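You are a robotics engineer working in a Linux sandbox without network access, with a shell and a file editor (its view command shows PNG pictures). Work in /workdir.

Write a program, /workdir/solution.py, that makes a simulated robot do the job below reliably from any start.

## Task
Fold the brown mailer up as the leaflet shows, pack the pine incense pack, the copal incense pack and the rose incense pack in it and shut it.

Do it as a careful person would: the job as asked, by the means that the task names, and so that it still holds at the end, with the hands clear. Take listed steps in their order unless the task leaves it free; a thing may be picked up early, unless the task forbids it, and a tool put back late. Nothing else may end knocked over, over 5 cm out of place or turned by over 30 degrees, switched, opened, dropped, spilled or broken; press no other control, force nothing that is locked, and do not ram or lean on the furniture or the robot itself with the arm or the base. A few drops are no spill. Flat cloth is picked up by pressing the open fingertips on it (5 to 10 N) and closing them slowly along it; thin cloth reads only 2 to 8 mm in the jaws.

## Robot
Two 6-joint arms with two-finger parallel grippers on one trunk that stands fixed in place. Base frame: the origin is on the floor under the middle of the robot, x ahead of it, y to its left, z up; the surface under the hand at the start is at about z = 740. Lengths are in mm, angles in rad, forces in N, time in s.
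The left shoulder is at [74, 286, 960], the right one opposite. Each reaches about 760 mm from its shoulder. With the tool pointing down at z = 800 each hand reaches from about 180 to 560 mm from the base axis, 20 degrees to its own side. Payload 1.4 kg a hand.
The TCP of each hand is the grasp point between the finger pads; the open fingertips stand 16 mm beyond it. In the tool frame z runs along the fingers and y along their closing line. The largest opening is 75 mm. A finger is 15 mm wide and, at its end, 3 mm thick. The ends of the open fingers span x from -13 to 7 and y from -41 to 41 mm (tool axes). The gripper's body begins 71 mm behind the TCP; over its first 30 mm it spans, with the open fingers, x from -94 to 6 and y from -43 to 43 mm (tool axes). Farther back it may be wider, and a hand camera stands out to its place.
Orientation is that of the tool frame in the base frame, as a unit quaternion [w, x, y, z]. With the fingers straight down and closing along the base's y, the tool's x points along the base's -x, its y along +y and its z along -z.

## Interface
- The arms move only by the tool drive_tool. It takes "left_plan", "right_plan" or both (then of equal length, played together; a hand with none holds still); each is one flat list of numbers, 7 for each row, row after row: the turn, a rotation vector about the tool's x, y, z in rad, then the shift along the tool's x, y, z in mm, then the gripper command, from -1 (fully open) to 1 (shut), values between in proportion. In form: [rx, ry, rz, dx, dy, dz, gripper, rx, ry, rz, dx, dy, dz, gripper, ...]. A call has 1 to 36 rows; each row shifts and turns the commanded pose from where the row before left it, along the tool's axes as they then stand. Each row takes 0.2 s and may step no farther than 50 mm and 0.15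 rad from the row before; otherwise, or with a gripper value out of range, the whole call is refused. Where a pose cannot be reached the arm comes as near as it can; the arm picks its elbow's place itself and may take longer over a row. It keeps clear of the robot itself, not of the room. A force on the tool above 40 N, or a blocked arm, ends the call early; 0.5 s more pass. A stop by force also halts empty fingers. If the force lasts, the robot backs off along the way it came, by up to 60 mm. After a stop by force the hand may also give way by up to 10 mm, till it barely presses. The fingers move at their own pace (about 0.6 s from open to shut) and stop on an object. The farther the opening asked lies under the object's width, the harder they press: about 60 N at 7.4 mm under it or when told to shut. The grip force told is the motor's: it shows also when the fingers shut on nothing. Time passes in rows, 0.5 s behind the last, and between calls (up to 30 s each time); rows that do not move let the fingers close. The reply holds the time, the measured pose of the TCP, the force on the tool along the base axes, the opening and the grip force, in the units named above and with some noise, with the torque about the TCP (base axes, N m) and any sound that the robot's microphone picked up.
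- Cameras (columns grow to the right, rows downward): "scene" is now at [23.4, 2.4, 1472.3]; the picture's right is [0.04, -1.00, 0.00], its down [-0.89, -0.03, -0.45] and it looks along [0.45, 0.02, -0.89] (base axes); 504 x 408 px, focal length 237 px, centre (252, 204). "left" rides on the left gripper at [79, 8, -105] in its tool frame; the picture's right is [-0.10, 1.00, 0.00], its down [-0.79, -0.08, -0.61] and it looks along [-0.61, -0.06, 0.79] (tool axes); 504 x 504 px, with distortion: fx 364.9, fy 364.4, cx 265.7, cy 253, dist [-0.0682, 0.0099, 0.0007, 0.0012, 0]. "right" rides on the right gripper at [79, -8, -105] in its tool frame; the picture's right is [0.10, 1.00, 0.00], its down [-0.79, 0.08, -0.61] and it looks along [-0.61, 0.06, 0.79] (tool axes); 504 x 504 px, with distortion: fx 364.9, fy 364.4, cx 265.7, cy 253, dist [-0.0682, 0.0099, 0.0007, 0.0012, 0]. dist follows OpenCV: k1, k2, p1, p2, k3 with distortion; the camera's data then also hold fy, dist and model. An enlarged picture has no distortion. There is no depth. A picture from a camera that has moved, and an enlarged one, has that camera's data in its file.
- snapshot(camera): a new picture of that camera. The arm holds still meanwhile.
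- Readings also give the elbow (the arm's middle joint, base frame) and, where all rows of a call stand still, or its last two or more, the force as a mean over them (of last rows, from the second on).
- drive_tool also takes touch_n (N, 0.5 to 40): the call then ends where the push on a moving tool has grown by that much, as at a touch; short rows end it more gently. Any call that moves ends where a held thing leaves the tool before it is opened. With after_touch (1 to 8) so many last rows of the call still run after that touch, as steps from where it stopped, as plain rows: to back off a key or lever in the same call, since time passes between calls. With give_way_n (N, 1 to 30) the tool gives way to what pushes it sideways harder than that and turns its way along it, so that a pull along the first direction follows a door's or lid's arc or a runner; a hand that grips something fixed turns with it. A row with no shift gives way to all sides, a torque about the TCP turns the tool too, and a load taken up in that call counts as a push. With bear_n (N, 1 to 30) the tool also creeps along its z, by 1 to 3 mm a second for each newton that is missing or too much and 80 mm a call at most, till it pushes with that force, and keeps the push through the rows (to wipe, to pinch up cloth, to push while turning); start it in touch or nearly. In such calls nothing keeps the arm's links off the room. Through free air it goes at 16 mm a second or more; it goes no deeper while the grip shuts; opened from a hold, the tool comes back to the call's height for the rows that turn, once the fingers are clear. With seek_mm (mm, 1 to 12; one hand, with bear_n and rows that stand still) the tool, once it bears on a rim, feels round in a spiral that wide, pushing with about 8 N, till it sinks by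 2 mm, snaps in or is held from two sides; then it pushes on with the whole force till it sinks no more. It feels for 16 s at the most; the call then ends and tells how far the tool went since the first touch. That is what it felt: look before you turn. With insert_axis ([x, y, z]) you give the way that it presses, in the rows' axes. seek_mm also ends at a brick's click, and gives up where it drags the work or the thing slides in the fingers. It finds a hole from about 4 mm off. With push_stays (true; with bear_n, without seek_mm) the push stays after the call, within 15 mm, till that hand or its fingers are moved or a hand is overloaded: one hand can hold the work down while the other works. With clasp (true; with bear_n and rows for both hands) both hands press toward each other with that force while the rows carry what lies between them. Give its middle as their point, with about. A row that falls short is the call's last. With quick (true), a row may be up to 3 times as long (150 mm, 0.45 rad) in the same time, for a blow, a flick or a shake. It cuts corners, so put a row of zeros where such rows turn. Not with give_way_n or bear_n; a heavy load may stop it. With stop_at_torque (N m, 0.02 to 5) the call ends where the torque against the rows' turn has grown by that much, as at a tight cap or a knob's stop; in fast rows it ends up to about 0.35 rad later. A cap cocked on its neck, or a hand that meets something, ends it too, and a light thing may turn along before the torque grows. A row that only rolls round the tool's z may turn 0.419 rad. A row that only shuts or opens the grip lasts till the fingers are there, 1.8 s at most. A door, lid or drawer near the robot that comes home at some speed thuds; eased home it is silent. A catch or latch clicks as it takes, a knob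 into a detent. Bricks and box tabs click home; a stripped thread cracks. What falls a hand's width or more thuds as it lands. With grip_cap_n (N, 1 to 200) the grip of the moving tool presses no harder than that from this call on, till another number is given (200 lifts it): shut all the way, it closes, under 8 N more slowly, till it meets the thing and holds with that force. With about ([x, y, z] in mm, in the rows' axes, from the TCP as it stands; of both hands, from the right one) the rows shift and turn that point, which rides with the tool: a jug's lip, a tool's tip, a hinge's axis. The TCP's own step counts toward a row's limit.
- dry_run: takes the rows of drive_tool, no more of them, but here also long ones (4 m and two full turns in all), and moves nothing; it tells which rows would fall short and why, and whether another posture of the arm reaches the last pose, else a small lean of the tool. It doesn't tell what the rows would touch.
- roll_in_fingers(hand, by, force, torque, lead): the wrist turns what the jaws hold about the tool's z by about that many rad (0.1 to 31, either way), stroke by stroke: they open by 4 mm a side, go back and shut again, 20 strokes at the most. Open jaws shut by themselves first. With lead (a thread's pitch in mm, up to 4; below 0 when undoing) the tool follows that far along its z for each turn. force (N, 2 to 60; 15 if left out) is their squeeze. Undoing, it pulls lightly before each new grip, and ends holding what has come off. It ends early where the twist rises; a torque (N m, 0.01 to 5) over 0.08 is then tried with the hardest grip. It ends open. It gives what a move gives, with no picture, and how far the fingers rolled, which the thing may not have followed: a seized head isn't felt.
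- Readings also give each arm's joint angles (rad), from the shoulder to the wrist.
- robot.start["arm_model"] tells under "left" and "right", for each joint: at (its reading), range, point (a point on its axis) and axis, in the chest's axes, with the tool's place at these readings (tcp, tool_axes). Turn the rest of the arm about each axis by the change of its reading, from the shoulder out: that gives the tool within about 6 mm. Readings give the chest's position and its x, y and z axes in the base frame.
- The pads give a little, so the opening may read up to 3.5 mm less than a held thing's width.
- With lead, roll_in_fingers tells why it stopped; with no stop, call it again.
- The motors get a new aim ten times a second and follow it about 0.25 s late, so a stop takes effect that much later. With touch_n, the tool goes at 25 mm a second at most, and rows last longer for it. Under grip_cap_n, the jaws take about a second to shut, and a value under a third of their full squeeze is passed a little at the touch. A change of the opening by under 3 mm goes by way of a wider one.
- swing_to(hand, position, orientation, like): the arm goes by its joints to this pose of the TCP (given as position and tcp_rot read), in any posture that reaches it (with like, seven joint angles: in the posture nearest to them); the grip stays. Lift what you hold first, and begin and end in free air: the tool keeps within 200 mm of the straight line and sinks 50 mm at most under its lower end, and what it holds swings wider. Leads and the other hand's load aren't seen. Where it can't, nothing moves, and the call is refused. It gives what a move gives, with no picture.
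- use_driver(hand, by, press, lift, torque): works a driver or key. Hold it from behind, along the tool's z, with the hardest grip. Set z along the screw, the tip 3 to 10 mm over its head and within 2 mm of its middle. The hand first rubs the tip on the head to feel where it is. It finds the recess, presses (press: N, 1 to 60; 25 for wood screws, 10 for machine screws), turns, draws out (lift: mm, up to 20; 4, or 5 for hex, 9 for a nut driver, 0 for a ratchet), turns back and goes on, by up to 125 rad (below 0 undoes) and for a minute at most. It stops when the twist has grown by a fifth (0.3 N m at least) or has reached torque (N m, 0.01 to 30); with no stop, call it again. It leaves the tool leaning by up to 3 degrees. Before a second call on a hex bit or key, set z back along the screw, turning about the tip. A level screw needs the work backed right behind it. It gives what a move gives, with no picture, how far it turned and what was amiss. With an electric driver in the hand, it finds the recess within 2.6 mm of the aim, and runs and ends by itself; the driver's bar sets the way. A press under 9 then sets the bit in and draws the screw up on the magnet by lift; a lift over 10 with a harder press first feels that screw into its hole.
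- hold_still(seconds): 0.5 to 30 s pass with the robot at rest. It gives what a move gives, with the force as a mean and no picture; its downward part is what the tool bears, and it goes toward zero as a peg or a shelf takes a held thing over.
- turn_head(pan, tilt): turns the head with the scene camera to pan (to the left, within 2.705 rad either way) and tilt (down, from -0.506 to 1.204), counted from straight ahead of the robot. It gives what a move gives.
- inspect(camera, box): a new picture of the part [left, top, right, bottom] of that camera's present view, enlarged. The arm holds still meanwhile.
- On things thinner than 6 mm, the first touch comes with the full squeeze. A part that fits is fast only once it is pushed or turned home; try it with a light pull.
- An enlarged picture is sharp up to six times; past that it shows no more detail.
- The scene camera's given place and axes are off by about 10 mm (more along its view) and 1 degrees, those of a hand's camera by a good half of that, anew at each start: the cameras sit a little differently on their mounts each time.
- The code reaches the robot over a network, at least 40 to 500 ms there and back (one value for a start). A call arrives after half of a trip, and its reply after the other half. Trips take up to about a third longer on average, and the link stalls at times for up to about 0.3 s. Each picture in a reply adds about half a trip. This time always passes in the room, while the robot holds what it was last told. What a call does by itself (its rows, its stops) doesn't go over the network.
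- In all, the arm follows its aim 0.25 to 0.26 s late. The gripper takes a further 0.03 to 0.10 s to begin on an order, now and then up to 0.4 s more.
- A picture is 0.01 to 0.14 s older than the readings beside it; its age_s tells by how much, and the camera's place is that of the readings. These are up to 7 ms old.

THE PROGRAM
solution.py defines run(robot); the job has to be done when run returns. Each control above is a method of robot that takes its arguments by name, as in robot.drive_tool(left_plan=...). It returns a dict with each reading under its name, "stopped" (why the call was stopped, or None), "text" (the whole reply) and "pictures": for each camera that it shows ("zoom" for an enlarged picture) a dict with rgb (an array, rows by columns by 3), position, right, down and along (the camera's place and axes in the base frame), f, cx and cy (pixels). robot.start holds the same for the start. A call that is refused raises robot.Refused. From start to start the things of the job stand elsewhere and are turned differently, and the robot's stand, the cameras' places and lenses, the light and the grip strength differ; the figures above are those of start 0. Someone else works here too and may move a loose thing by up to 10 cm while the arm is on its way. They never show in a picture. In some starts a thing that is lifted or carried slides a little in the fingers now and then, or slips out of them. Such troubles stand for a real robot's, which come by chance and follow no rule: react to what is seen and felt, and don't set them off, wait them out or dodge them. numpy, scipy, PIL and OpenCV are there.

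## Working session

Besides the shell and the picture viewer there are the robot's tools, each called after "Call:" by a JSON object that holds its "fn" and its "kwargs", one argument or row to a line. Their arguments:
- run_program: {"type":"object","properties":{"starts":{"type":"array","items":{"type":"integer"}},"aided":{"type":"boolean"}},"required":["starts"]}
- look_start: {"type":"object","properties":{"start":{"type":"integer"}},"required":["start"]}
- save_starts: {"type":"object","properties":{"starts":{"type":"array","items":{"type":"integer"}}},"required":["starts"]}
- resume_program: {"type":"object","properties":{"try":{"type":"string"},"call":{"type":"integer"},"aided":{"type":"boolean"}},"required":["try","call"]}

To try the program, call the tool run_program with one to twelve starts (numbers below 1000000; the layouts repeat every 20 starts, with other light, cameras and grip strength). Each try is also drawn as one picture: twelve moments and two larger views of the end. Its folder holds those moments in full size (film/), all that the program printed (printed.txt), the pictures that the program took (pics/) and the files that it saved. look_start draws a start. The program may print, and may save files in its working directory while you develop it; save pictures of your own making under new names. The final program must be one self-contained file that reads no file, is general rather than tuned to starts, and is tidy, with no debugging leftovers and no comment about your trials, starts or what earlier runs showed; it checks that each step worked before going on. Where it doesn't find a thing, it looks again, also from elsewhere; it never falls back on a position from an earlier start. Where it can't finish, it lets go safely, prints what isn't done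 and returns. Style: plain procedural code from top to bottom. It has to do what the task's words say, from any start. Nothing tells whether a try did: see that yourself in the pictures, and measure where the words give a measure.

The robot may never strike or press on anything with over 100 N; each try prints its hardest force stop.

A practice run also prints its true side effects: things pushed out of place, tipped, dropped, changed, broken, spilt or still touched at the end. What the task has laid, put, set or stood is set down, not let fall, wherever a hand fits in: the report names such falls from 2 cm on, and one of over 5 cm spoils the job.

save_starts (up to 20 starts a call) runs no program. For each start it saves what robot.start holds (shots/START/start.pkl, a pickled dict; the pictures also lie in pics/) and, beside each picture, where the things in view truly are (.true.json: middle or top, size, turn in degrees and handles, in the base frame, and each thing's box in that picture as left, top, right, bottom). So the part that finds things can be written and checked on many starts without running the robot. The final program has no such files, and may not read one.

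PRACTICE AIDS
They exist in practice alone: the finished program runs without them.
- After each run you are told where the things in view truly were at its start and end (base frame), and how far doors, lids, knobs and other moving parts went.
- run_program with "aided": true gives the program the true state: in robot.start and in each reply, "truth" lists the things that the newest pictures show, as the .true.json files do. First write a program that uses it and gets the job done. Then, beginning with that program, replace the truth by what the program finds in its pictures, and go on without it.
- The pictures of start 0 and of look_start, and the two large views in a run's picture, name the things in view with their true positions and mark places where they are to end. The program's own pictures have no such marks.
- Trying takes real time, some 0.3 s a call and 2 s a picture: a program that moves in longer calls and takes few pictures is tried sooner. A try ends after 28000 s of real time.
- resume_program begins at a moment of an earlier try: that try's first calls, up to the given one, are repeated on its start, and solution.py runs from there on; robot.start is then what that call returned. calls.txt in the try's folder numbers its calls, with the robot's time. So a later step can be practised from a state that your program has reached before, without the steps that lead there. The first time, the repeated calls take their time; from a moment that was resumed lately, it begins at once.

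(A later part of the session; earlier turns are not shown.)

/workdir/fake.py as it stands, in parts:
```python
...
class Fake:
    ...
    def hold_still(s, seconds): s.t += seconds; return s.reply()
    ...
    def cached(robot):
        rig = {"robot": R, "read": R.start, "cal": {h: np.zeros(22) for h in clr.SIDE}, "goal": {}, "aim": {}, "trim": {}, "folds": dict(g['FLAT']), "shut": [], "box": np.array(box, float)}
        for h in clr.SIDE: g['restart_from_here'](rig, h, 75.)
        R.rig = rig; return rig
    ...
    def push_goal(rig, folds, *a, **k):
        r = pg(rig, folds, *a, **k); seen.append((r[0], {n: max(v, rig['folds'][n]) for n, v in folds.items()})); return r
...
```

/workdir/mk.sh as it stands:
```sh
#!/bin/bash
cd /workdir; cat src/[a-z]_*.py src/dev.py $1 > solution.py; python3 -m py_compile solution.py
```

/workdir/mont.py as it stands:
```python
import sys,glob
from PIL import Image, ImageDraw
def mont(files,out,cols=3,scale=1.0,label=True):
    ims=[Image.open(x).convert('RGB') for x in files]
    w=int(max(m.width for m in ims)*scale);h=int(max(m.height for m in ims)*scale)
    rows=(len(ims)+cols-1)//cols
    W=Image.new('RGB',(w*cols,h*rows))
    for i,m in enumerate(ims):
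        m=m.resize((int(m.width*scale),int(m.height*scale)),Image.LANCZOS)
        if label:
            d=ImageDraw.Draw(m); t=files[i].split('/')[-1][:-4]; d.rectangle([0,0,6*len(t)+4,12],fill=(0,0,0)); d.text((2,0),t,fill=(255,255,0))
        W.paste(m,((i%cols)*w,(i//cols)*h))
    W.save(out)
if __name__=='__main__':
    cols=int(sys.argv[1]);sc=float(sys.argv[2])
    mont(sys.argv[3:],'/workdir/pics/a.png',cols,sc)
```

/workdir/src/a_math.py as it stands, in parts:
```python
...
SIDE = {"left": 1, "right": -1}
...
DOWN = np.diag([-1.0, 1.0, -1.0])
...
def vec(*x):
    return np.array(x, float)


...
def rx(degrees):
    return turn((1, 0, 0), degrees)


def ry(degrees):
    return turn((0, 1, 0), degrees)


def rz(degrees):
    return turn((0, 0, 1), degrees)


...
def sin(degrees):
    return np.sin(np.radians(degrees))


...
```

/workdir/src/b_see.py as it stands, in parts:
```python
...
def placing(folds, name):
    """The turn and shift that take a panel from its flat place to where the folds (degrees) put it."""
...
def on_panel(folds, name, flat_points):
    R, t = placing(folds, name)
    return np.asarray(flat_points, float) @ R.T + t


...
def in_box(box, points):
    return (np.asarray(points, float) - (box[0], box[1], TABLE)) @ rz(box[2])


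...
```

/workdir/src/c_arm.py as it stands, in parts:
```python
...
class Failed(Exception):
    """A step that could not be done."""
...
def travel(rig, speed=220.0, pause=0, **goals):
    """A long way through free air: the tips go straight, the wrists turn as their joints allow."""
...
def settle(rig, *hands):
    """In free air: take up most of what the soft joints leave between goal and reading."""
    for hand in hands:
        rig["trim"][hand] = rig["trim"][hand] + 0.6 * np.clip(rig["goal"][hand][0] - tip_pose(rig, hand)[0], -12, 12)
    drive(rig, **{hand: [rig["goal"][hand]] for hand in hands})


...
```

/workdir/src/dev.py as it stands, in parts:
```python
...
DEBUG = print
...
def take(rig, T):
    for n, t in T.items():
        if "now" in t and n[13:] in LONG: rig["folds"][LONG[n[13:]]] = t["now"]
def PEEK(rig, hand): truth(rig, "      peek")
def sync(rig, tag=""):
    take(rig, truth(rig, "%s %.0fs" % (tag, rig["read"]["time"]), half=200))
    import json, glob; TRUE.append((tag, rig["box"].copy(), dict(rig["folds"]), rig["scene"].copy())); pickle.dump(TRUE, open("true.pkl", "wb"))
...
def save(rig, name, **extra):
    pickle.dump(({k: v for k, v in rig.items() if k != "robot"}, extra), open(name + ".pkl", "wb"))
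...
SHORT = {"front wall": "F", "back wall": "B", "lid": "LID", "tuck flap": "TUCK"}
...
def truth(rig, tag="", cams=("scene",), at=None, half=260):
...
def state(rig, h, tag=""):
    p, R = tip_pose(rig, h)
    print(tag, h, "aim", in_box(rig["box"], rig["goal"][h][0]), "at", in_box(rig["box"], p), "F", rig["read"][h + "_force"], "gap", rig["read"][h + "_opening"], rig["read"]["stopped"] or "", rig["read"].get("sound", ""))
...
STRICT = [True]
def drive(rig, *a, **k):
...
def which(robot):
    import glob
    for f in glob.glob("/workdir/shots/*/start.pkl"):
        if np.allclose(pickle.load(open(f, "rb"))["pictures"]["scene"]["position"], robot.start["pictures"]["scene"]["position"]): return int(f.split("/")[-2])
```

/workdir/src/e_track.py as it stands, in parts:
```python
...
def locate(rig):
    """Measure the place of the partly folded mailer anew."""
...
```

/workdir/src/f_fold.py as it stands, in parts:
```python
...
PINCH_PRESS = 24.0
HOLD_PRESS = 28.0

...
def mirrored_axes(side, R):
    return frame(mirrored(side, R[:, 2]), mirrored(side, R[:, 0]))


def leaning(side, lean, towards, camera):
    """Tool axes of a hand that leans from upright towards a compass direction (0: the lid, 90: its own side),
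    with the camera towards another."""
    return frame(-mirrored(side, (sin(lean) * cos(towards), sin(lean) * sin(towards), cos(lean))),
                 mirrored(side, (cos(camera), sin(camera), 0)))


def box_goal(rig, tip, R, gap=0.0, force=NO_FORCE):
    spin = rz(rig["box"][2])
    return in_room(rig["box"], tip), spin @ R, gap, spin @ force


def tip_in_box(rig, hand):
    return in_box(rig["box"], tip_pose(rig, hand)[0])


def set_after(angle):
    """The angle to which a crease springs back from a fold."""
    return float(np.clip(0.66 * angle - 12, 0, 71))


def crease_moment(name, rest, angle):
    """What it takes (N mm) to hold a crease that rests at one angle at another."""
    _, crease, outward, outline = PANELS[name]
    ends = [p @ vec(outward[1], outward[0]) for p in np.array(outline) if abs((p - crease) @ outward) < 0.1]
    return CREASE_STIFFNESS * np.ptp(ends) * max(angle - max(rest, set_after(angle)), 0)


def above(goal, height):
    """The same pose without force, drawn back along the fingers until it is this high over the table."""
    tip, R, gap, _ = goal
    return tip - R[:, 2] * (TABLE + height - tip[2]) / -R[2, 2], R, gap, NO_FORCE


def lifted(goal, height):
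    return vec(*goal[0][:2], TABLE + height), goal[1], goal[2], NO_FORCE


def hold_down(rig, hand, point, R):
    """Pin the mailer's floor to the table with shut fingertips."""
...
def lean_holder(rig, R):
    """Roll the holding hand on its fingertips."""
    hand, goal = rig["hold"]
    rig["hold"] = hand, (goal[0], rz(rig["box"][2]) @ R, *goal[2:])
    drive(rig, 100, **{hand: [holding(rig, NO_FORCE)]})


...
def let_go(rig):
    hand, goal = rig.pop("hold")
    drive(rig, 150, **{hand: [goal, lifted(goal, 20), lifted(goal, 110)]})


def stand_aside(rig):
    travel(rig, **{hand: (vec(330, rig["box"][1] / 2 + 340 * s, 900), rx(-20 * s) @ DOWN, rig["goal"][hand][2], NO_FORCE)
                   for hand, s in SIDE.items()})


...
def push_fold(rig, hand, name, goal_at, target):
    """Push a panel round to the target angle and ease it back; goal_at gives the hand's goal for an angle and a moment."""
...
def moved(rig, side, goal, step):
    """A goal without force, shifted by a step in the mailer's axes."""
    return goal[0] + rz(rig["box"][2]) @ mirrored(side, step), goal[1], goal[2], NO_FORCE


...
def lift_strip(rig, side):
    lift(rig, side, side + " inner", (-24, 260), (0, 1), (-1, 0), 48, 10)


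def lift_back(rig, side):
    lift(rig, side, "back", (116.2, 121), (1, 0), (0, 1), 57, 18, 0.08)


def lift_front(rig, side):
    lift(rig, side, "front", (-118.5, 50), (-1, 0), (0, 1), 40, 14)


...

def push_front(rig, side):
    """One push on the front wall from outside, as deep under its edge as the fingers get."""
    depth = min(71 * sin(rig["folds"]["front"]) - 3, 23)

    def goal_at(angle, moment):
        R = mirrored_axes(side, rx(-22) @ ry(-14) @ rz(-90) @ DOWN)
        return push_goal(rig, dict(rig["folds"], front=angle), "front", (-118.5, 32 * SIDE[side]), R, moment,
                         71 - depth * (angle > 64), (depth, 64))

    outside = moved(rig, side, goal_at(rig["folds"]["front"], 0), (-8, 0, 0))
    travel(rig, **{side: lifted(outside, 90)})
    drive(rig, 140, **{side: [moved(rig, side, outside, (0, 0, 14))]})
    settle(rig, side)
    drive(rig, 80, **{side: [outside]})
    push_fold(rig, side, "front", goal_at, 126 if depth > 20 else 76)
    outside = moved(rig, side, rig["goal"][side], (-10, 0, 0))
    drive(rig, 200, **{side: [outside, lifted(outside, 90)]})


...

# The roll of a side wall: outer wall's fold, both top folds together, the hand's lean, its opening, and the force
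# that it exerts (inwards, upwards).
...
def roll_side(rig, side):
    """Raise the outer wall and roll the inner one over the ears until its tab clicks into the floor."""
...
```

```bash
cd /workdir; python3 - <<'E'
s=open('src/f_fold.py').read()
a=s.index('def lift_back'); b=s.index('def lift_front')
s=s[:a]+'''def wing_goal(rig, side, angle, gap, press=0.0):
    """Fingertips on both edges of a wing while it draws the back wall up to an angle."""
    moment = crease_moment("back", rig["folds"]["back"], angle) + 25 * (angle > 0)
    folds = dict(rig["folds"], back=angle, lid=0.38 * moment / 13, **{side + " wing": moment / 25})
    R, _ = placing(folds, "lid")
    tip = on_panel(folds, side + " wing", (162.2, 129 * SIDE[side], 0)) + (0, 6 * SIDE[side], 0)
    return box_goal(rig, tip, R @ leaning(side, 0, 0, 90), gap, R[:, 2] * (moment / 115 - press))


def lift_back(rig, side, target=72):
    """Take a wing by its edges and draw the lid and the back wall up with it."""
    over = wing_goal(rig, side, 0, 75.0)
    travel(rig, **{side: above(over, 70)})
    drive(rig, **{side: [above(over, 10)]})
    settle(rig, side)
    drive(rig, 70, **{side: [over, wing_goal(rig, side, 0, 75.0, 14)]})
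    rig["shut"] = [side]
    drive(rig, 200, cap=12, **{side: [wing_goal(rig, side, 0, 75.0, 14)]})
    gaps = [rig["read"][side + "_opening"]]
    for part in ((0, 5, 12), np.linspace(20, target, 6)):
        drive(rig, 70, **{side: [wing_goal(rig, side, angle, 64.0) for angle in part]})
        gaps.append(rig["read"][side + "_opening"])
        DEBUG("   wing", gaps, in_box(rig["box"], rig["goal"][side][0]) - tip_in_box(rig, side)); PEEK(rig, side)
        if gaps[-1] < 50:
            rig["shut"] = []
            raise Failed("wing slipped")
    rig["folds"]["back"] = rest = set_after(target)
    drive(rig, 140, **{side: [wing_goal(rig, side, angle, 64.0) for angle in np.linspace(target, rest, 4)[1:]]})
    rig["shut"] = []
    loose = wing_goal(rig, side, rest, 75.0)
    drive(rig, 140, cap=200, **{side: [loose, loose, above(loose, 170)]})


'''+s[b:]
a=s.index('def push_front'); b=s.index('# The roll of')
s=s[:a]+'''def push_front(rig, side, target):
    """One push on the front wall from outside, as deep under its edge as the fingers get."""
    depth = min(71 * sin(rig["folds"]["front"]) - 3, 23)

    def goal_at(angle, moment):
        R = mirrored_axes(side, rx(-22) @ ry(-14) @ rz(-90) @ DOWN)
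        return push_goal(rig, dict(rig["folds"], front=angle), "front", (-118.5, 32 * SIDE[side]), R, moment,
                         71 - depth * (angle > 64), (depth, 64))

    outside = moved(rig, side, goal_at(rig["folds"]["front"], 0), (-8, 0, 0))
    travel(rig, **{side: lifted(outside, 100)})
    drive(rig, 140, **{side: [moved(rig, side, outside, (0, 0, 14))]})
    settle(rig, side)
    drive(rig, 80, **{side: [outside]})
    push_fold(rig, side, "front", goal_at, target)
    outside = moved(rig, side, rig["goal"][side], (-10, 0, 0))
    drive(rig, 200, **{side: [outside, lifted(outside, 100)]})


def push_ear(rig, side, wall, target):
    """Turn an ear in, from under its edge."""
    name, end = "%s %s ear" % (side, wall), {"front": -1, "back": 1}[wall]
    R = leaning(side, 46, 109, 160) if wall == "back" else leaning(side, 38, 82, 186)

    def goal_at(angle, moment):
        return push_goal(rig, dict(rig["folds"], **{name: angle}), name, (end * 89, 153 * SIDE[side]), R, moment,
                         43 - 16 * (angle > 50), (16, 50))

    start = goal_at(rig["folds"][name], 0)
    outside = moved(rig, side, start, (0, 26, 0))
    travel(rig, **{side: lifted(outside, 110)})
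    drive(rig, 160, **{side: [outside]})
    settle(rig, side)
    drive(rig, 90, **{side: [start]})
    push_fold(rig, side, name, goal_at, target)
    outside = moved(rig, side, rig["goal"][side], (0, 22, 5))
    drive(rig, 200, **{side: [outside, above(outside, 110)]})


'''+s[b:]
open('src/f_fold.py','w').write(s)
E
cat > e.py <<'E'
def main(robot):
    rig = cached(robot); n = which(robot)
    def check(tag, loc=True):
        stand_aside(rig); sync(rig, tag)
        if loc: locate(rig)
    def need(name, a):
        if rig["folds"][name] < a: raise Failed(name)
    stand_aside(rig)
    lift_strip(rig, "right"); print("truth" in rig["read"], len(rig["read"].get("truth", [])))
    if n != 4:
        hold_down(rig, "left", (-5, 25), leaning("left", 33, 125, 100))
        lift_back(rig, "right"); let_go(rig); sync(rig, "liftB"); need("back", 25)
    if n != 7:
        check("B")
        lift_front(rig, "right"); check("liftF"); need("front", 7)
        hold_down(rig, "left", (15, 20), leaning("left", 29, 98, 108))
        push_front(rig, "right", 72); sync(rig, "pushF")
        if n == 4: push_front(rig, "right", 128); sync(rig, "pushF")
        lean_holder(rig, leaning("left", 29, 98, 108))
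        push_ear(rig, "right", "front", 115); sync(rig, "earF")
        if n == 3: push_ear(rig, "right", "back", 115); sync(rig, "earB")
    else:
        check("B"); hold_down(rig, "left", (15, 20), leaning("left", 29, 98, 108))
    save(rig, "ears")
    roll_side(rig, "right"); sync(rig, "side")
    if n != 7: push_front(rig, "right", 97); sync(rig, "square")
    let_go(rig); check("end", False)
E
./mk.sh e.py; for n in 3 4; do python3 fake.py 360 0 0 $n; done
```

```text
False 0
  ?? lift_back:936 main:1150 | rreach -19 J4 @16/17; rplate -22 j4* @16/17
  ?? lift_back:943 main:1150 | rreach -4 J4 @0/9; rplate -1 j4 @0/9
  ?? pinch_up:846 lift:902 lift_front:950 | rreach 3 J4 @7/8
  ?? push_front:991 main:1155 | rplate 8 rail @2/3
  ?? push_front:992 main:1155 | rplate 8 rail @0/1
  ?? push_front:993 main:1155 | rplate 8 rail @0/1
  ?? roll_side:1045 main:1163 | rpanel -1 finger45/right outer @3/4
  ?? roll_side:1047 main:1163 | rpanel -1 finger45/right top @0/4
  ?? roll_side:1050 main:1163 | rpanel 2 finger45/right outer @0/7
fake ok, 151 s, 83 calls
False 0
  ?? pinch_up:846 lift:902 lift_front:950 | rreach 3 J4 @7/8
  ?? push_front:991 main:1155 | rplate 8 rail @2/3
  ?? push_front:992 main:1155 | rplate 8 rail @0/1
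  ?? push_front:993 main:1155 | rplate 8 rail @0/1
  ?? push_fold:877 push_front:994 main:1156 | lpanel -1 finger52/front @15/17
  ?? push_fold:889 push_front:994 main:1156 | lpanel 3 finger73/front @1/5
  ?? roll_side:1045 main:1163 | rpanel -1 finger45/right outer @3/4
  ?? roll_side:1047 main:1163 | rpanel -1 finger45/right top @0/4
  ?? roll_side:1050 main:1163 | rpanel 2 finger45/right outer @0/7
fake ok, 118 s, 69 calls
```

```bash
cd /workdir; sed -i 's/def lift_back(rig, side, target=72)/def lift_back(rig, side, target=63)/; s/lid=0.38 \* moment \/ 13/lid=0.22 * moment \/ 13/' src/f_fold.py; ./mk.sh e.py; python3 fake.py 360 0 0 3 | head -4;  python3 fake.py 365 4 -3 7 | head -4
```

```text
False 0
  ?? pinch_up:846 lift:902 lift_front:950 | rreach 3 J4 @7/8
  ?? push_front:991 main:1155 | rplate 8 rail @2/3
  ?? push_front:992 main:1155 | rplate 8 rail @0/1
False 0
  ?? roll_side:1045 main:1163 | rpanel -1 finger45/right outer @3/4
  ?? roll_side:1047 main:1163 | rpanel -1 finger45/right top @0/4
  ?? roll_side:1050 main:1163 | rpanel 2 finger45/right outer @0/7
```

Call:
{"fn": "run_program", "kwargs": {
  "starts": [3,4,7],
  "aided": true
}}

```text
start 3: the program ran to its end; ended at 41 s after 23 calls; force stops 0; side effects: order mailer is still touched; picture: runs/037_start3/film.png
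truly, at the start (base frame, mm): brown mailer middle [362.0, -10.0, 741.0], turned -93.0 degrees; pine incense pack middle [450.0, 313.0, 748.0], turned -72.0 degrees; brown mailer inside top [366.0, -10.0, 743.0], turned -93.0 degrees; copal incense pack middle [530.0, -226.0, 748.0], turned -79.0 degrees; rose incense pack middle [392.0, -311.0, 748.0], turned -89.0 degrees; brown mailer right inner wall middle [352.0, -236.0, 741.0], turned to -0.0 degrees (shut 90.0, open 0.0); brown mailer right wall top middle [353.0, -198.0, 741.0], turned to -0.0 degrees (shut 90.0, open 0.0); brown mailer right outer wall middle [355.0, -159.0, 741.0], turned to -0.0 degrees (shut 90.0, open 0.0); brown mailer right back ear middle [437.0, -145.0, 741.0], turned to 0.0 degrees (shut 90.0, open 0.0); brown mailer right front ear middle [275.0, -137.0, 741.0], turned to -0.0 degrees (shut 90.0, open 0.0); brown mailer right lid wing middle [519.0, -145.0, 741.0], turned to 0.0 degrees (shut 90.0, open 0.0); mould wall middle [377.0, -455.0, 763.0], turned -90.0 degrees; blue t-shirt middle [489.0, 640.0, 742.0], its own corners (two of the hem, then the upper outer ends) [[229.0, 822.0, 742.0], [229.0, 458.0, 743.0], [616.0, 365.0, 743.0], [616.0, 915.0, 743.0]], the middle of its top edge [713.0, 640.0, 742.0], 100% lying open; mould wall middle [346.0, -455.0, 763.0], turned -90.0 degrees; mould wall middle [408.0, -455.0, 763.0], turned -90.0 degrees; mould wall middle [315.0, -455.0, 763.0], turned -90.0 degrees
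truly, at the end (base frame, mm): brown mailer middle [362.0, -12.0, 741.0], turned -93.0 degrees; pine incense pack middle [450.0, 313.0, 748.0], turned -72.0 degrees; brown mailer inside top [366.0, -12.0, 743.0], turned -93.0 degrees; copal incense pack middle [530.0, -226.0, 748.0], turned -79.0 degrees; rose incense pack middle [392.0, -311.0, 748.0], turned -89.0 degrees; brown mailer right lid wing middle [519.0, -147.0, 742.0], turned to 1.0 degrees (shut 90.0, open 0.0); brown mailer front wall middle [280.0, -8.0, 742.0], turned to 0.2 degrees (shut 90.0, open 0.0); brown mailer right back ear middle [438.0, -146.0, 742.0], turned to 0.0 degrees (shut 90.0, open 0.0); brown mailer back wall middle [445.0, -16.0, 741.0], turned to 0.0 degrees (shut 90.0, open 0.0); brown mailer left outer wall middle [369.0, 137.0, 742.0], turned to 0.1 degrees (shut 90.0, open 0.0); brown mailer left front ear middle [287.0, 123.0, 742.0], turned to 0.0 degrees (shut 90.0, open 0.0); brown mailer left back ear middle [450.0, 115.0, 742.0], turned to 0.0 degrees (shut 90.0, open 0.0); brown mailer lid middle [527.0, -19.0, 742.0], turned to 0.0 degrees (shut 90.0, open 0.0); brown mailer left wall top middle [371.0, 176.0, 742.0], turned to -0.0 degrees (shut 90.0, open 0.0); brown mailer right outer wall middle [355.0, -161.0, 742.0], turned to 0.1 degrees (shut 90.0, open 0.0); brown mailer tuck flap middle [604.0, -23.0, 742.0], turned to -0.0 degrees (shut 90.0, open 0.0)
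truly, parts that move: brown mailer right inner wall turns from 90 (shut) to 0 (open) degrees: -0 at the start, -0 to 50.9 on the way, 22.3 at the end; brown mailer right wall top turns from 90 (shut) to 0 (open) degrees: -0 at the start, -1.1 to 4 on the way, -0.9 at the end; brown mailer right outer wall turns from 90 (shut) to 0 (open) degrees: -0 at the start, -0.2 to 0.2 on the way, 0.1 at the end; brown mailer right back ear turns from 90 (shut) to 0 (open) degrees: 0 at the start, 0 to 0 on the way, 0 at the end; brown mailer right front ear turns from 90 (shut) to 0 (open) degrees: -0 at the start, -0 to -0 on the way, 0 at the end; brown mailer right lid wing turns from 90 (shut) to 0 (open) degrees: 0 at the start, 0 to 1 on the way, 1 at the end; brown mailer left inner wall turns from 90 (shut) to 0 (open) degrees: -0 at the start, -0 to -0 on the way, 0 at the end; brown mailer left wall top turns from 90 (shut) to 0 (open) degrees: -0 at the start, -0 to -0 on the way, -0 at the end
   pinch gaps [71.3, 71.3, 70.7, 68.3]
      peek | Ri=50.9 Rt=1.1 | 361 -12 742 yaw -92 tilt 0
True 16
   !! stopped in row 7 (right hand): the held thing left the tool; the commanded pose is now the measured one
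 left aim [-5. 25.  6.] at [-4.1 24.8  7.8] F [-1.6, 1.0, 2.6] gap 0.0 stopped in row 7 (right hand): the held thing left the tool; the commanded pose is now the measured one 
 right aim [ 159.6 -134.6   26.5] at [ 159.6 -134.6   26.5] F [-4.1, -2.6, 1.0] gap 55.6 stopped in row 7 (right hand): the held thing left the tool; the commanded pose is now the measured one 
abort 41s | Rw=1.0 | 362 -12 741 yaw -93 tilt 0
EXC Failed('drive') [('main', 1150), ('lift_back', 936), ('drive', 1118)]

start 4: the program ran to its end; ended at 63 s after 38 calls; force stops 0; side effects: order mailer is still touched; picture: runs/037_start4/film.png
truly, at the start (base frame, mm): brown mailer middle [353.0, -4.0, 741.0], turned -89.0 degrees; pine incense pack middle [460.0, 311.0, 748.0], turned -107.0 degrees; brown mailer inside top [357.0, -3.0, 743.0], turned -89.0 degrees; copal incense pack middle [556.0, -210.0, 748.0], turned -102.0 degrees; rose incense pack middle [509.0, -299.0, 748.0], turned 102.0 degrees; mould wall middle [315.0, -455.0, 763.0], turned -90.0 degrees; mould wall middle [346.0, -455.0, 763.0], turned -90.0 degrees; mould wall middle [377.0, -455.0, 763.0], turned -90.0 degrees; mould wall middle [408.0, -455.0, 763.0], turned -90.0 degrees; rammer middle [446.0, -455.0, 771.0], turned -90.0 degrees; parts rack middle [420.0, -455.0, 749.0], turned -90.0 degrees; rammer middle [486.0, -455.0, 771.0], turned -90.0 degrees; brown mailer left front ear middle [270.0, 126.0, 741.0], turned to -0.0 degrees (shut 90.0, open 0.0); brown mailer front wall middle [271.0, -5.0, 741.0], turned to -0.0 degrees (shut 90.0, open 0.0); rammer middle [526.0, -455.0, 771.0], turned -90.0 degrees; brown mailer left outer wall middle [351.0, 145.0, 741.0],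 turned to -0.0 degrees (shut 90.0, open 0.0)
truly, at the end (base frame, mm): brown mailer middle [351.0, -6.0, 741.0], turned -89.0 degrees; pine incense pack middle [460.0, 311.0, 748.0], turned -107.0 degrees; brown mailer inside top [355.0, -6.0, 743.0], turned -89.0 degrees; copal incense pack middle [556.0, -210.0, 748.0], turned -102.0 degrees; rose incense pack middle [509.0, -299.0, 748.0], turned 102.0 degrees; brown mailer front wall middle [270.0, -7.0, 751.0], turned to 15.9 degrees (shut 90.0, open 0.0); brown mailer back wall middle [434.0, -4.0, 741.0], turned to 0.0 degrees (shut 90.0, open 0.0); brown mailer right front ear middle [274.0, -138.0, 751.0], turned to 0.0 degrees (shut 90.0, open 0.0); brown mailer left outer wall middle [349.0, 143.0, 742.0], turned to 0.1 degrees (shut 90.0, open 0.0); brown mailer left back ear middle [430.0, 127.0, 741.0], turned to 0.0 degrees (shut 90.0, open 0.0); brown mailer left front ear middle [269.0, 124.0, 751.0], turned to 0.0 degrees (shut 90.0, open 0.0); brown mailer lid middle [516.0, -3.0, 742.0], turned to 0.1 degrees (shut 90.0, open 0.0); brown mailer left wall top middle [348.0, 182.0, 742.0], turned to -0.0 degrees (shut 90.0, open 0.0); brown mailer right outer wall middle [354.0, -155.0, 742.0], turned to 0.1 degrees (shut 90.0, open 0.0); brown mailer right back ear middle [435.0, -135.0, 742.0], turned to 0.0 degrees (shut 90.0, open 0.0); brown mailer left lid wing middle [512.0, 125.0, 742.0], turned to 0.0 degrees (shut 90.0, open 0.0)
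truly, parts that move: brown mailer left front ear turns from 90 (shut) to 0 (open) degrees: -0 at the start, -0 to -0 on the way, 0 at the end; brown mailer front wall turns from 90 (shut) to 0 (open) degrees: -0 at the start, -0 to 40.9 on the way, 15.9 at the end; brown mailer left outer wall turns from 90 (shut) to 0 (open) degrees: -0 at the start, -0 to 0.1 on the way, 0.1 at the end; brown mailer left inner wall turns from 90 (shut) to 0 (open) degrees: -0 at the start, -0 to -0 on the way, -0 at the end; brown mailer right inner wall turns from 90 (shut) to 0 (open) degrees: -0 at the start, -0 to 50.1 on the way, 22 at the end; brown mailer left wall top turns from 90 (shut) to 0 (open) degrees: -0 at the start, -0 to -0 on the way, -0 at the end; brown mailer right wall top turns from 90 (shut) to 0 (open) degrees: -0 at the start, -1.4 to 0.2 on the way, -0.7 at the end; brown mailer right outer wall turns from 90 (shut) to 0 (open) degrees: -0 at the start, -0.1 to 0.1 on the way, 0.1 at the end
   pinch gaps [67.1, 67.0, 66.5, 64.9]
      peek | Ri=50.1 | 353 -6 742 yaw -89 tilt 0
True 16
B 24s | Ri=22.0 Rt=-0.7 | 353 -5 742 yaw -89 tilt 0
   locate [-1.4 -1.   0. ] 257 110
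   pinch gaps [66.1, 66.1, 66.0, 66.0]
      peek | F=40.9 Ri=22.0 Rt=-0.7 | 351 -6 741 yaw -89 tilt 0
liftF 49s | Ri=22.0 Rt=-0.7 | 351 -6 742 yaw -89 tilt 0
   locate [ 0.4 -0.1 -0.1] 257 123
   !! right hand out of reach, approached as far as the arm can: row 1 (row 1: the arm would meet the robot's body; short by 14.0 mm and 0.0 rad)
 left aim [15. 20.  6.] at [10.7 29.1 -1.2] F [-1.4, 1.7, 27.4] gap 0.0  
 right aim [-121.9  -31.5   21.2] at [-121.9  -31.5   21.2] F [0.0, -0.5, 1.9] gap 0.0  
abort 63s | F=15.9 | 351 -6 741 yaw -89 tilt 0
EXC Failed('drive') [('main', 1155), ('push_front', 993), ('drive', 1118)]

start 7: the program ran to its end; ended at 38 s after 22 calls; force stops 1, the hardest at 40 N; side effects: order mailer is still touched; order mailer right dust is still touched; picture: runs/037_start7/film.png
truly, at the start (base frame, mm): brown mailer middle [365.0, 4.0, 741.0], turned -93.0 degrees; pine incense pack middle [396.0, 336.0, 748.0], turned -79.0 degrees; brown mailer inside top [369.0, 4.0, 743.0], turned -93.0 degrees; copal incense pack middle [611.0, -210.0, 748.0], turned -64.0 degrees; rose incense pack middle [531.0, -310.0, 748.0], turned 91.0 degrees; mould wall middle [315.0, -455.0, 763.0], turned -90.0 degrees; mould wall middle [346.0, -455.0, 763.0], turned -90.0 degrees; brown mailer left front ear middle [290.0, 138.0, 741.0], turned to -0.0 degrees (shut 90.0, open 0.0); mould wall middle [377.0, -455.0, 763.0], turned -90.0 degrees; brown mailer front wall middle [282.0, 8.0, 741.0], turned to 0.0 degrees (shut 90.0, open 0.0); mould wall middle [408.0, -455.0, 763.0], turned -90.0 degrees; brown mailer left outer wall middle [372.0, 153.0, 741.0], turned to -0.0 degrees (shut 90.0, open 0.0); brown mailer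 left wall top middle [374.0, 192.0, 741.0], turned to -0.0 degrees (shut 90.0, open 0.0); rammer middle [446.0, -455.0, 771.0], turned -90.0 degrees; parts rack middle [420.0, -455.0, 749.0], turned -90.0 degrees; brown mailer left inner wall middle [375.0, 230.0, 741.0], turned to -0.0 degrees (shut 90.0, open 0.0)
truly, at the end (base frame, mm): brown mailer middle [362.0, 3.0, 741.0], turned -93.0 degrees; pine incense pack middle [396.0, 336.0, 748.0], turned -79.0 degrees; brown mailer inside top [366.0, 2.0, 743.0], turned -93.0 degrees; copal incense pack middle [611.0, -210.0, 748.0], turned -64.0 degrees; rose incense pack middle [531.0, -310.0, 748.0], turned 91.0 degrees; brown mailer right lid wing middle [518.0, -134.0, 742.0], turned to 0.0 degrees (shut 90.0, open 0.0); brown mailer right back ear middle [436.0, -132.0, 742.0], turned to 0.1 degrees (shut 90.0, open 0.0); brown mailer front wall middle [280.0, 7.0, 742.0], turned to 0.1 degrees (shut 90.0, open 0.0); brown mailer back wall middle [445.0, -2.0, 742.0], turned to 0.1 degrees (shut 90.0, open 0.0); brown mailer left outer wall middle [370.0, 151.0, 742.0], turned to 0.1 degrees (shut 90.0, open 0.0); brown mailer left front ear middle [288.0, 138.0, 742.0], turned to 0.1 degrees (shut 90.0, open 0.0); brown mailer left back ear middle [451.0, 129.0, 742.0], turned to 0.0 degrees (shut 90.0, open 0.0); brown mailer lid middle [526.0, -6.0, 742.0], turned to -0.1 degrees (shut 90.0, open 0.0); brown mailer left wall top middle [372.0, 190.0, 742.0], turned to -0.0 degrees (shut 90.0, open 0.0); brown mailer tuck flap middle [604.0, -11.0, 742.0], turned to 0.0 degrees (shut 90.0, open 0.0); brown mailer right outer wall middle [354.0, -146.0, 742.0], turned to 0.0 degrees (shut 90.0, open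 0.0)
truly, parts that move: brown mailer left front ear turns from 90 (shut) to 0 (open) degrees: -0 at the start, -0 to 0.1 on the way, 0.1 at the end; brown mailer front wall turns from 90 (shut) to 0 (open) degrees: 0 at the start, 0 to 0.1 on the way, 0.1 at the end; brown mailer left outer wall turns from 90 (shut) to 0 (open) degrees: -0 at the start, -0 to 0.1 on the way, 0.1 at the end; brown mailer left wall top turns from 90 (shut) to 0 (open) degrees: -0 at the start, -0 to -0 on the way, -0 at the end; brown mailer left inner wall turns from 90 (shut) to 0 (open) degrees: -0 at the start, -0 to -0 on the way, 0 at the end; brown mailer right inner wall turns from 90 (shut) to 0 (open) degrees: -0 at the start, -0 to 49.6 on the way, 21.4 at the end; brown mailer right wall top turns from 90 (shut) to 0 (open) degrees: -0 at the start, -0.8 to 0.4 on the way, -0.6 at the end; brown mailer right outer wall turns from 90 (shut) to 0 (open) degrees: -0 at the start, -0.1 to 0.1 on the way, 0 at the end
   pinch gaps [67.5, 67.5, 66.9, 65.3]
      peek | Ri=49.6 | 364 2 742 yaw -93 tilt 0
True 16
   !! stopped in row 1 (left hand): the force on the tool passed its limit at 40 N (the readings are from after the stop); the commanded pose is now the measured one
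 left aim [-5. 25.  6.] at [-1.8 23.  10.3] F [0.2, 0.3, 3.2] gap 0.0 stopped in row 1 (left hand): the force on the tool passed its limit at 40 N (the readings are from after the stop); the commanded pose is now the measured one 
 right aim [ 158.7 -134.3   -0.4] at [ 158.7 -134.3   -0.4] F [2.6, 0.9, 2.1] gap 67.5 stopped in row 1 (left hand): the force on the tool passed its limit at 40 N (the readings are from after the stop); the commanded pose is now the measured one 
abort 38s |  | 362 3 741 yaw -93 tilt 0
EXC Failed('drive') [('main', 1150), ('lift_back', 933), ('drive', 1118)]
```

```bash
cd /workdir; tail -12 runs/037_start3/calls.txt | cut -c1-260; tail -6 runs/037_start7/calls.txt | cut -c1-260; ls runs/037_start3/film runs/037_start3/pics; python3 mont.py 2 1.2 runs/037_start3/pics/022_zoom.png runs/037_start7/pics/021_zoom.png || ls runs/037_start7/pics
```

```text
12 22.8 s drive_tool
13 26.0 s drive_tool
14 27.4 s drive_tool
15 28.2 s drive_tool
16 30.2 s drive_tool
17 33.4 s drive_tool
18 34.6 s drive_tool
19 35.6 s drive_tool
20 37.0 s drive_tool
21 38.6 s drive_tool
22 40.8 s drive_tool
23 40.9 s inspect
17 33.0 s drive_tool
18 34.2 s drive_tool
19 35.0 s drive_tool
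20 36.4 s drive_tool
21 37.5 s drive_tool
22 37.6 s inspect
runs/037_start3/film:
00_0s.png
01_5s.png
02_5s.png
03_13s.png
04_19s.png
05_19s.png
06_26s.png
07_26s.png
08_33s.png
09_39s.png
10_39s.png
11_41s.png

runs/037_start3/pics:
000_left.json
000_left.png
000_right.json
000_right.png
000_scene.json
000_scene.png
013_zoom.json
013_zoom.png
029_zoom.json
029_zoom.png
000_left.json
000_left.png
000_right.json
000_right.png
000_scene.json
000_scene.png
012_zoom.json
012_zoom.png
027_zoom.json
027_zoom.pngTraceback (most recent call last):
  File "/workdir/mont.py", line 16, in <module>
    mont(sys.argv[3:],'/workdir/pics/a.png',cols,sc)
    ~~~~^^^^^^^^^^^^^^^^^^^^^^^^^^^^^^^^^^^^^^^^^^^^
  File "/workdir/mont.py", line 4, in mont
    ims=[Image.open(x).convert('RGB') for x in files]
         ~~~~~~~~~~^^^
    fp = builtins.open(filename, "rb")
FileNotFoundError: [Errno 2] No such file or directory: 'runs/037_start3/pics/022_zoom.png'
```

```bash
cd /workdir; python3 mont.py 2 1.2 runs/037_start3/pics/029_zoom.png runs/037_start7/pics/027_zoom.png; cat mont.py
```

```text
import sys,glob
from PIL import Image, ImageDraw
def mont(files,out,cols=3,scale=1.0,label=True):
    ims=[Image.open(x).convert('RGB') for x in files]
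    w=int(max(m.width for m in ims)*scale);h=int(max(m.height for m in ims)*scale)
    rows=(len(ims)+cols-1)//cols
    W=Image.new('RGB',(w*cols,h*rows))
    for i,m in enumerate(ims):
        m=m.resize((int(m.width*scale),int(m.height*scale)),Image.LANCZOS)
        if label:
            d=ImageDraw.Draw(m); t=files[i].split('/')[-1][:-4]; d.rectangle([0,0,6*len(t)+4,12],fill=(0,0,0)); d.text((2,0),t,fill=(255,255,0))
        W.paste(m,((i%cols)*w,(i//cols)*h))
    W.save(out)
if __name__=='__main__':
    cols=int(sys.argv[1]);sc=float(sys.argv[2])
    mont(sys.argv[3:],'/workdir/pics/a.png',cols,sc)
```

View /workdir/pics/a.png

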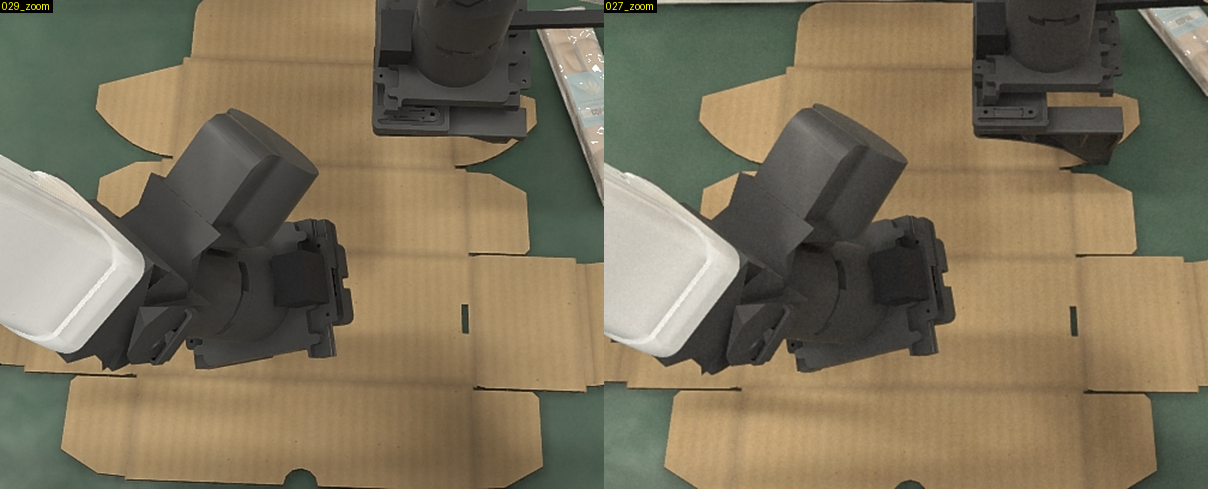

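```bash
cd /workdir
python3 - <<'E'
s=open('src/dev.py').read()
s=s.replace('def PEEK(rig, hand): truth(rig, "      peek")','''def live(rig):
    T = {t["name"]: t for t in rig["read"].get("truth", [])}; m = T.get("brown mailer")
    return " ".join("%s=%.1f" % (SHORT[n[13:]], t["now"]) for n, t in sorted(T.items()) if "now" in t and n[13:] in SHORT and abs(t["now"]) > 0.6) + (" | %.0f %.0f %.0f yaw %.0f tilt %.0f" % (*m["centre"], m["yaw"], m["tilt"]) if m else "")
def PEEK(rig, hand): print("      live", live(rig))
def focus(rig, at, half=120): truth(rig, "focus", at=at, half=half)''')
open('src/dev.py','w').write(s)
s=open('src/f_fold.py').read()
s=s.replace('HOLD_PRESS = 28.0','HOLD_PRESS = 24.0')
open('src/f_fold.py','w').write(s)
E
cat > e.py <<'E'
def main(robot):
    rig = cached(robot); n = which(robot)
    def check(tag, loc=True):
        stand_aside(rig); sync(rig, tag)
        if loc: locate(rig)
    def need(name, a):
        if rig["folds"][name] < a: raise Failed(name)
    stand_aside(rig)
    if n == 4:
        STRICT[0] = False; side = "right"
        for v, press, cap, tilt in ((135, 6, 12, 0), (145, 6, 12, 0), (145, 14, 20, -4), (153, 14, 12, 4)):
            locate(rig); focus(rig, (130, -100, 0))
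            u = (np.interp(v - 6, (124, 133.5, 149.5), (128, 132.5, 144.5)) + np.interp(v - 6, (102, 164), (203.5, 182))) / 2
            def G(z, gap, f): return box_goal(rig, (u, -v, z), leaning(side, tilt, 90, 90), gap, vec(0, 0, f))
            travel(rig, right=G(50, 75., 0)); drive(rig, right=[G(10, 75., 0)]); settle(rig, side); state(rig, side, "over u=%.1f" % u)
            drive(rig, 70, right=[G(0, 75., 0), G(0, 75., -press)]); state(rig, side, "down")
            rig["shut"] = [side]; drive(rig, 200, cap=cap, right=[G(0, 75., -press)]); drive(rig, pause=2, right=[G(0, 75., -press)]); state(rig, side, "shut"); print(rig["read"]["right_grasp_force"], live(rig))
            for z in (4, 14, 30):
                drive(rig, 40, right=[G(z, 60., 0)]); print("  up", tip_in_box(rig, side), rig["read"]["right_opening"], live(rig))
            drive(rig, 70, right=[G(1, 60., 0)]); rig["shut"] = []
            drive(rig, cap=200, right=[G(1, 75., 0), G(1, 75., 0), G(90, 75., 0)]); stand_aside(rig)
        return
    focus(rig, (0, -150, 0)); lift_strip(rig, "right"); check("strip")
    focus(rig, (-50, -120, 20)); lift_front(rig, "right"); check("liftF"); need("front", 7)
    hold_down(rig, "left", (15, 20), leaning("left", 29, 98, 108)); focus(rig, (-30, -130, 20), 200)
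    push_front(rig, "right", 72); take(rig, {t["name"]: t for t in rig["read"].get("truth", [])}); PEEK(rig, 0)
    if n == 7: push_front(rig, "right", 128)
    truth(rig, "pushF", at=(-30, -130, 20), half=200); take(rig, {t["name"]: t for t in robot.hold_still(seconds=0.5).get("truth", [])})
    push_ear(rig, "right", "front", 115); truth(rig, "earF", at=(-30, -130, 20), half=200); take(rig, {t["name"]: t for t in robot.hold_still(seconds=0.5).get("truth", [])})
    save(rig, "ears")
    roll_side(rig, "right"); truth(rig, "side", at=(-30, -130, 20), half=200)
    push_front(rig, "right", 97); PEEK(rig, 0)
    let_go(rig); stand_aside(rig); truth(rig, "end", at=(-30, -130, 20), half=130)
E
./mk.sh e.py
```

```text
(no output)
```

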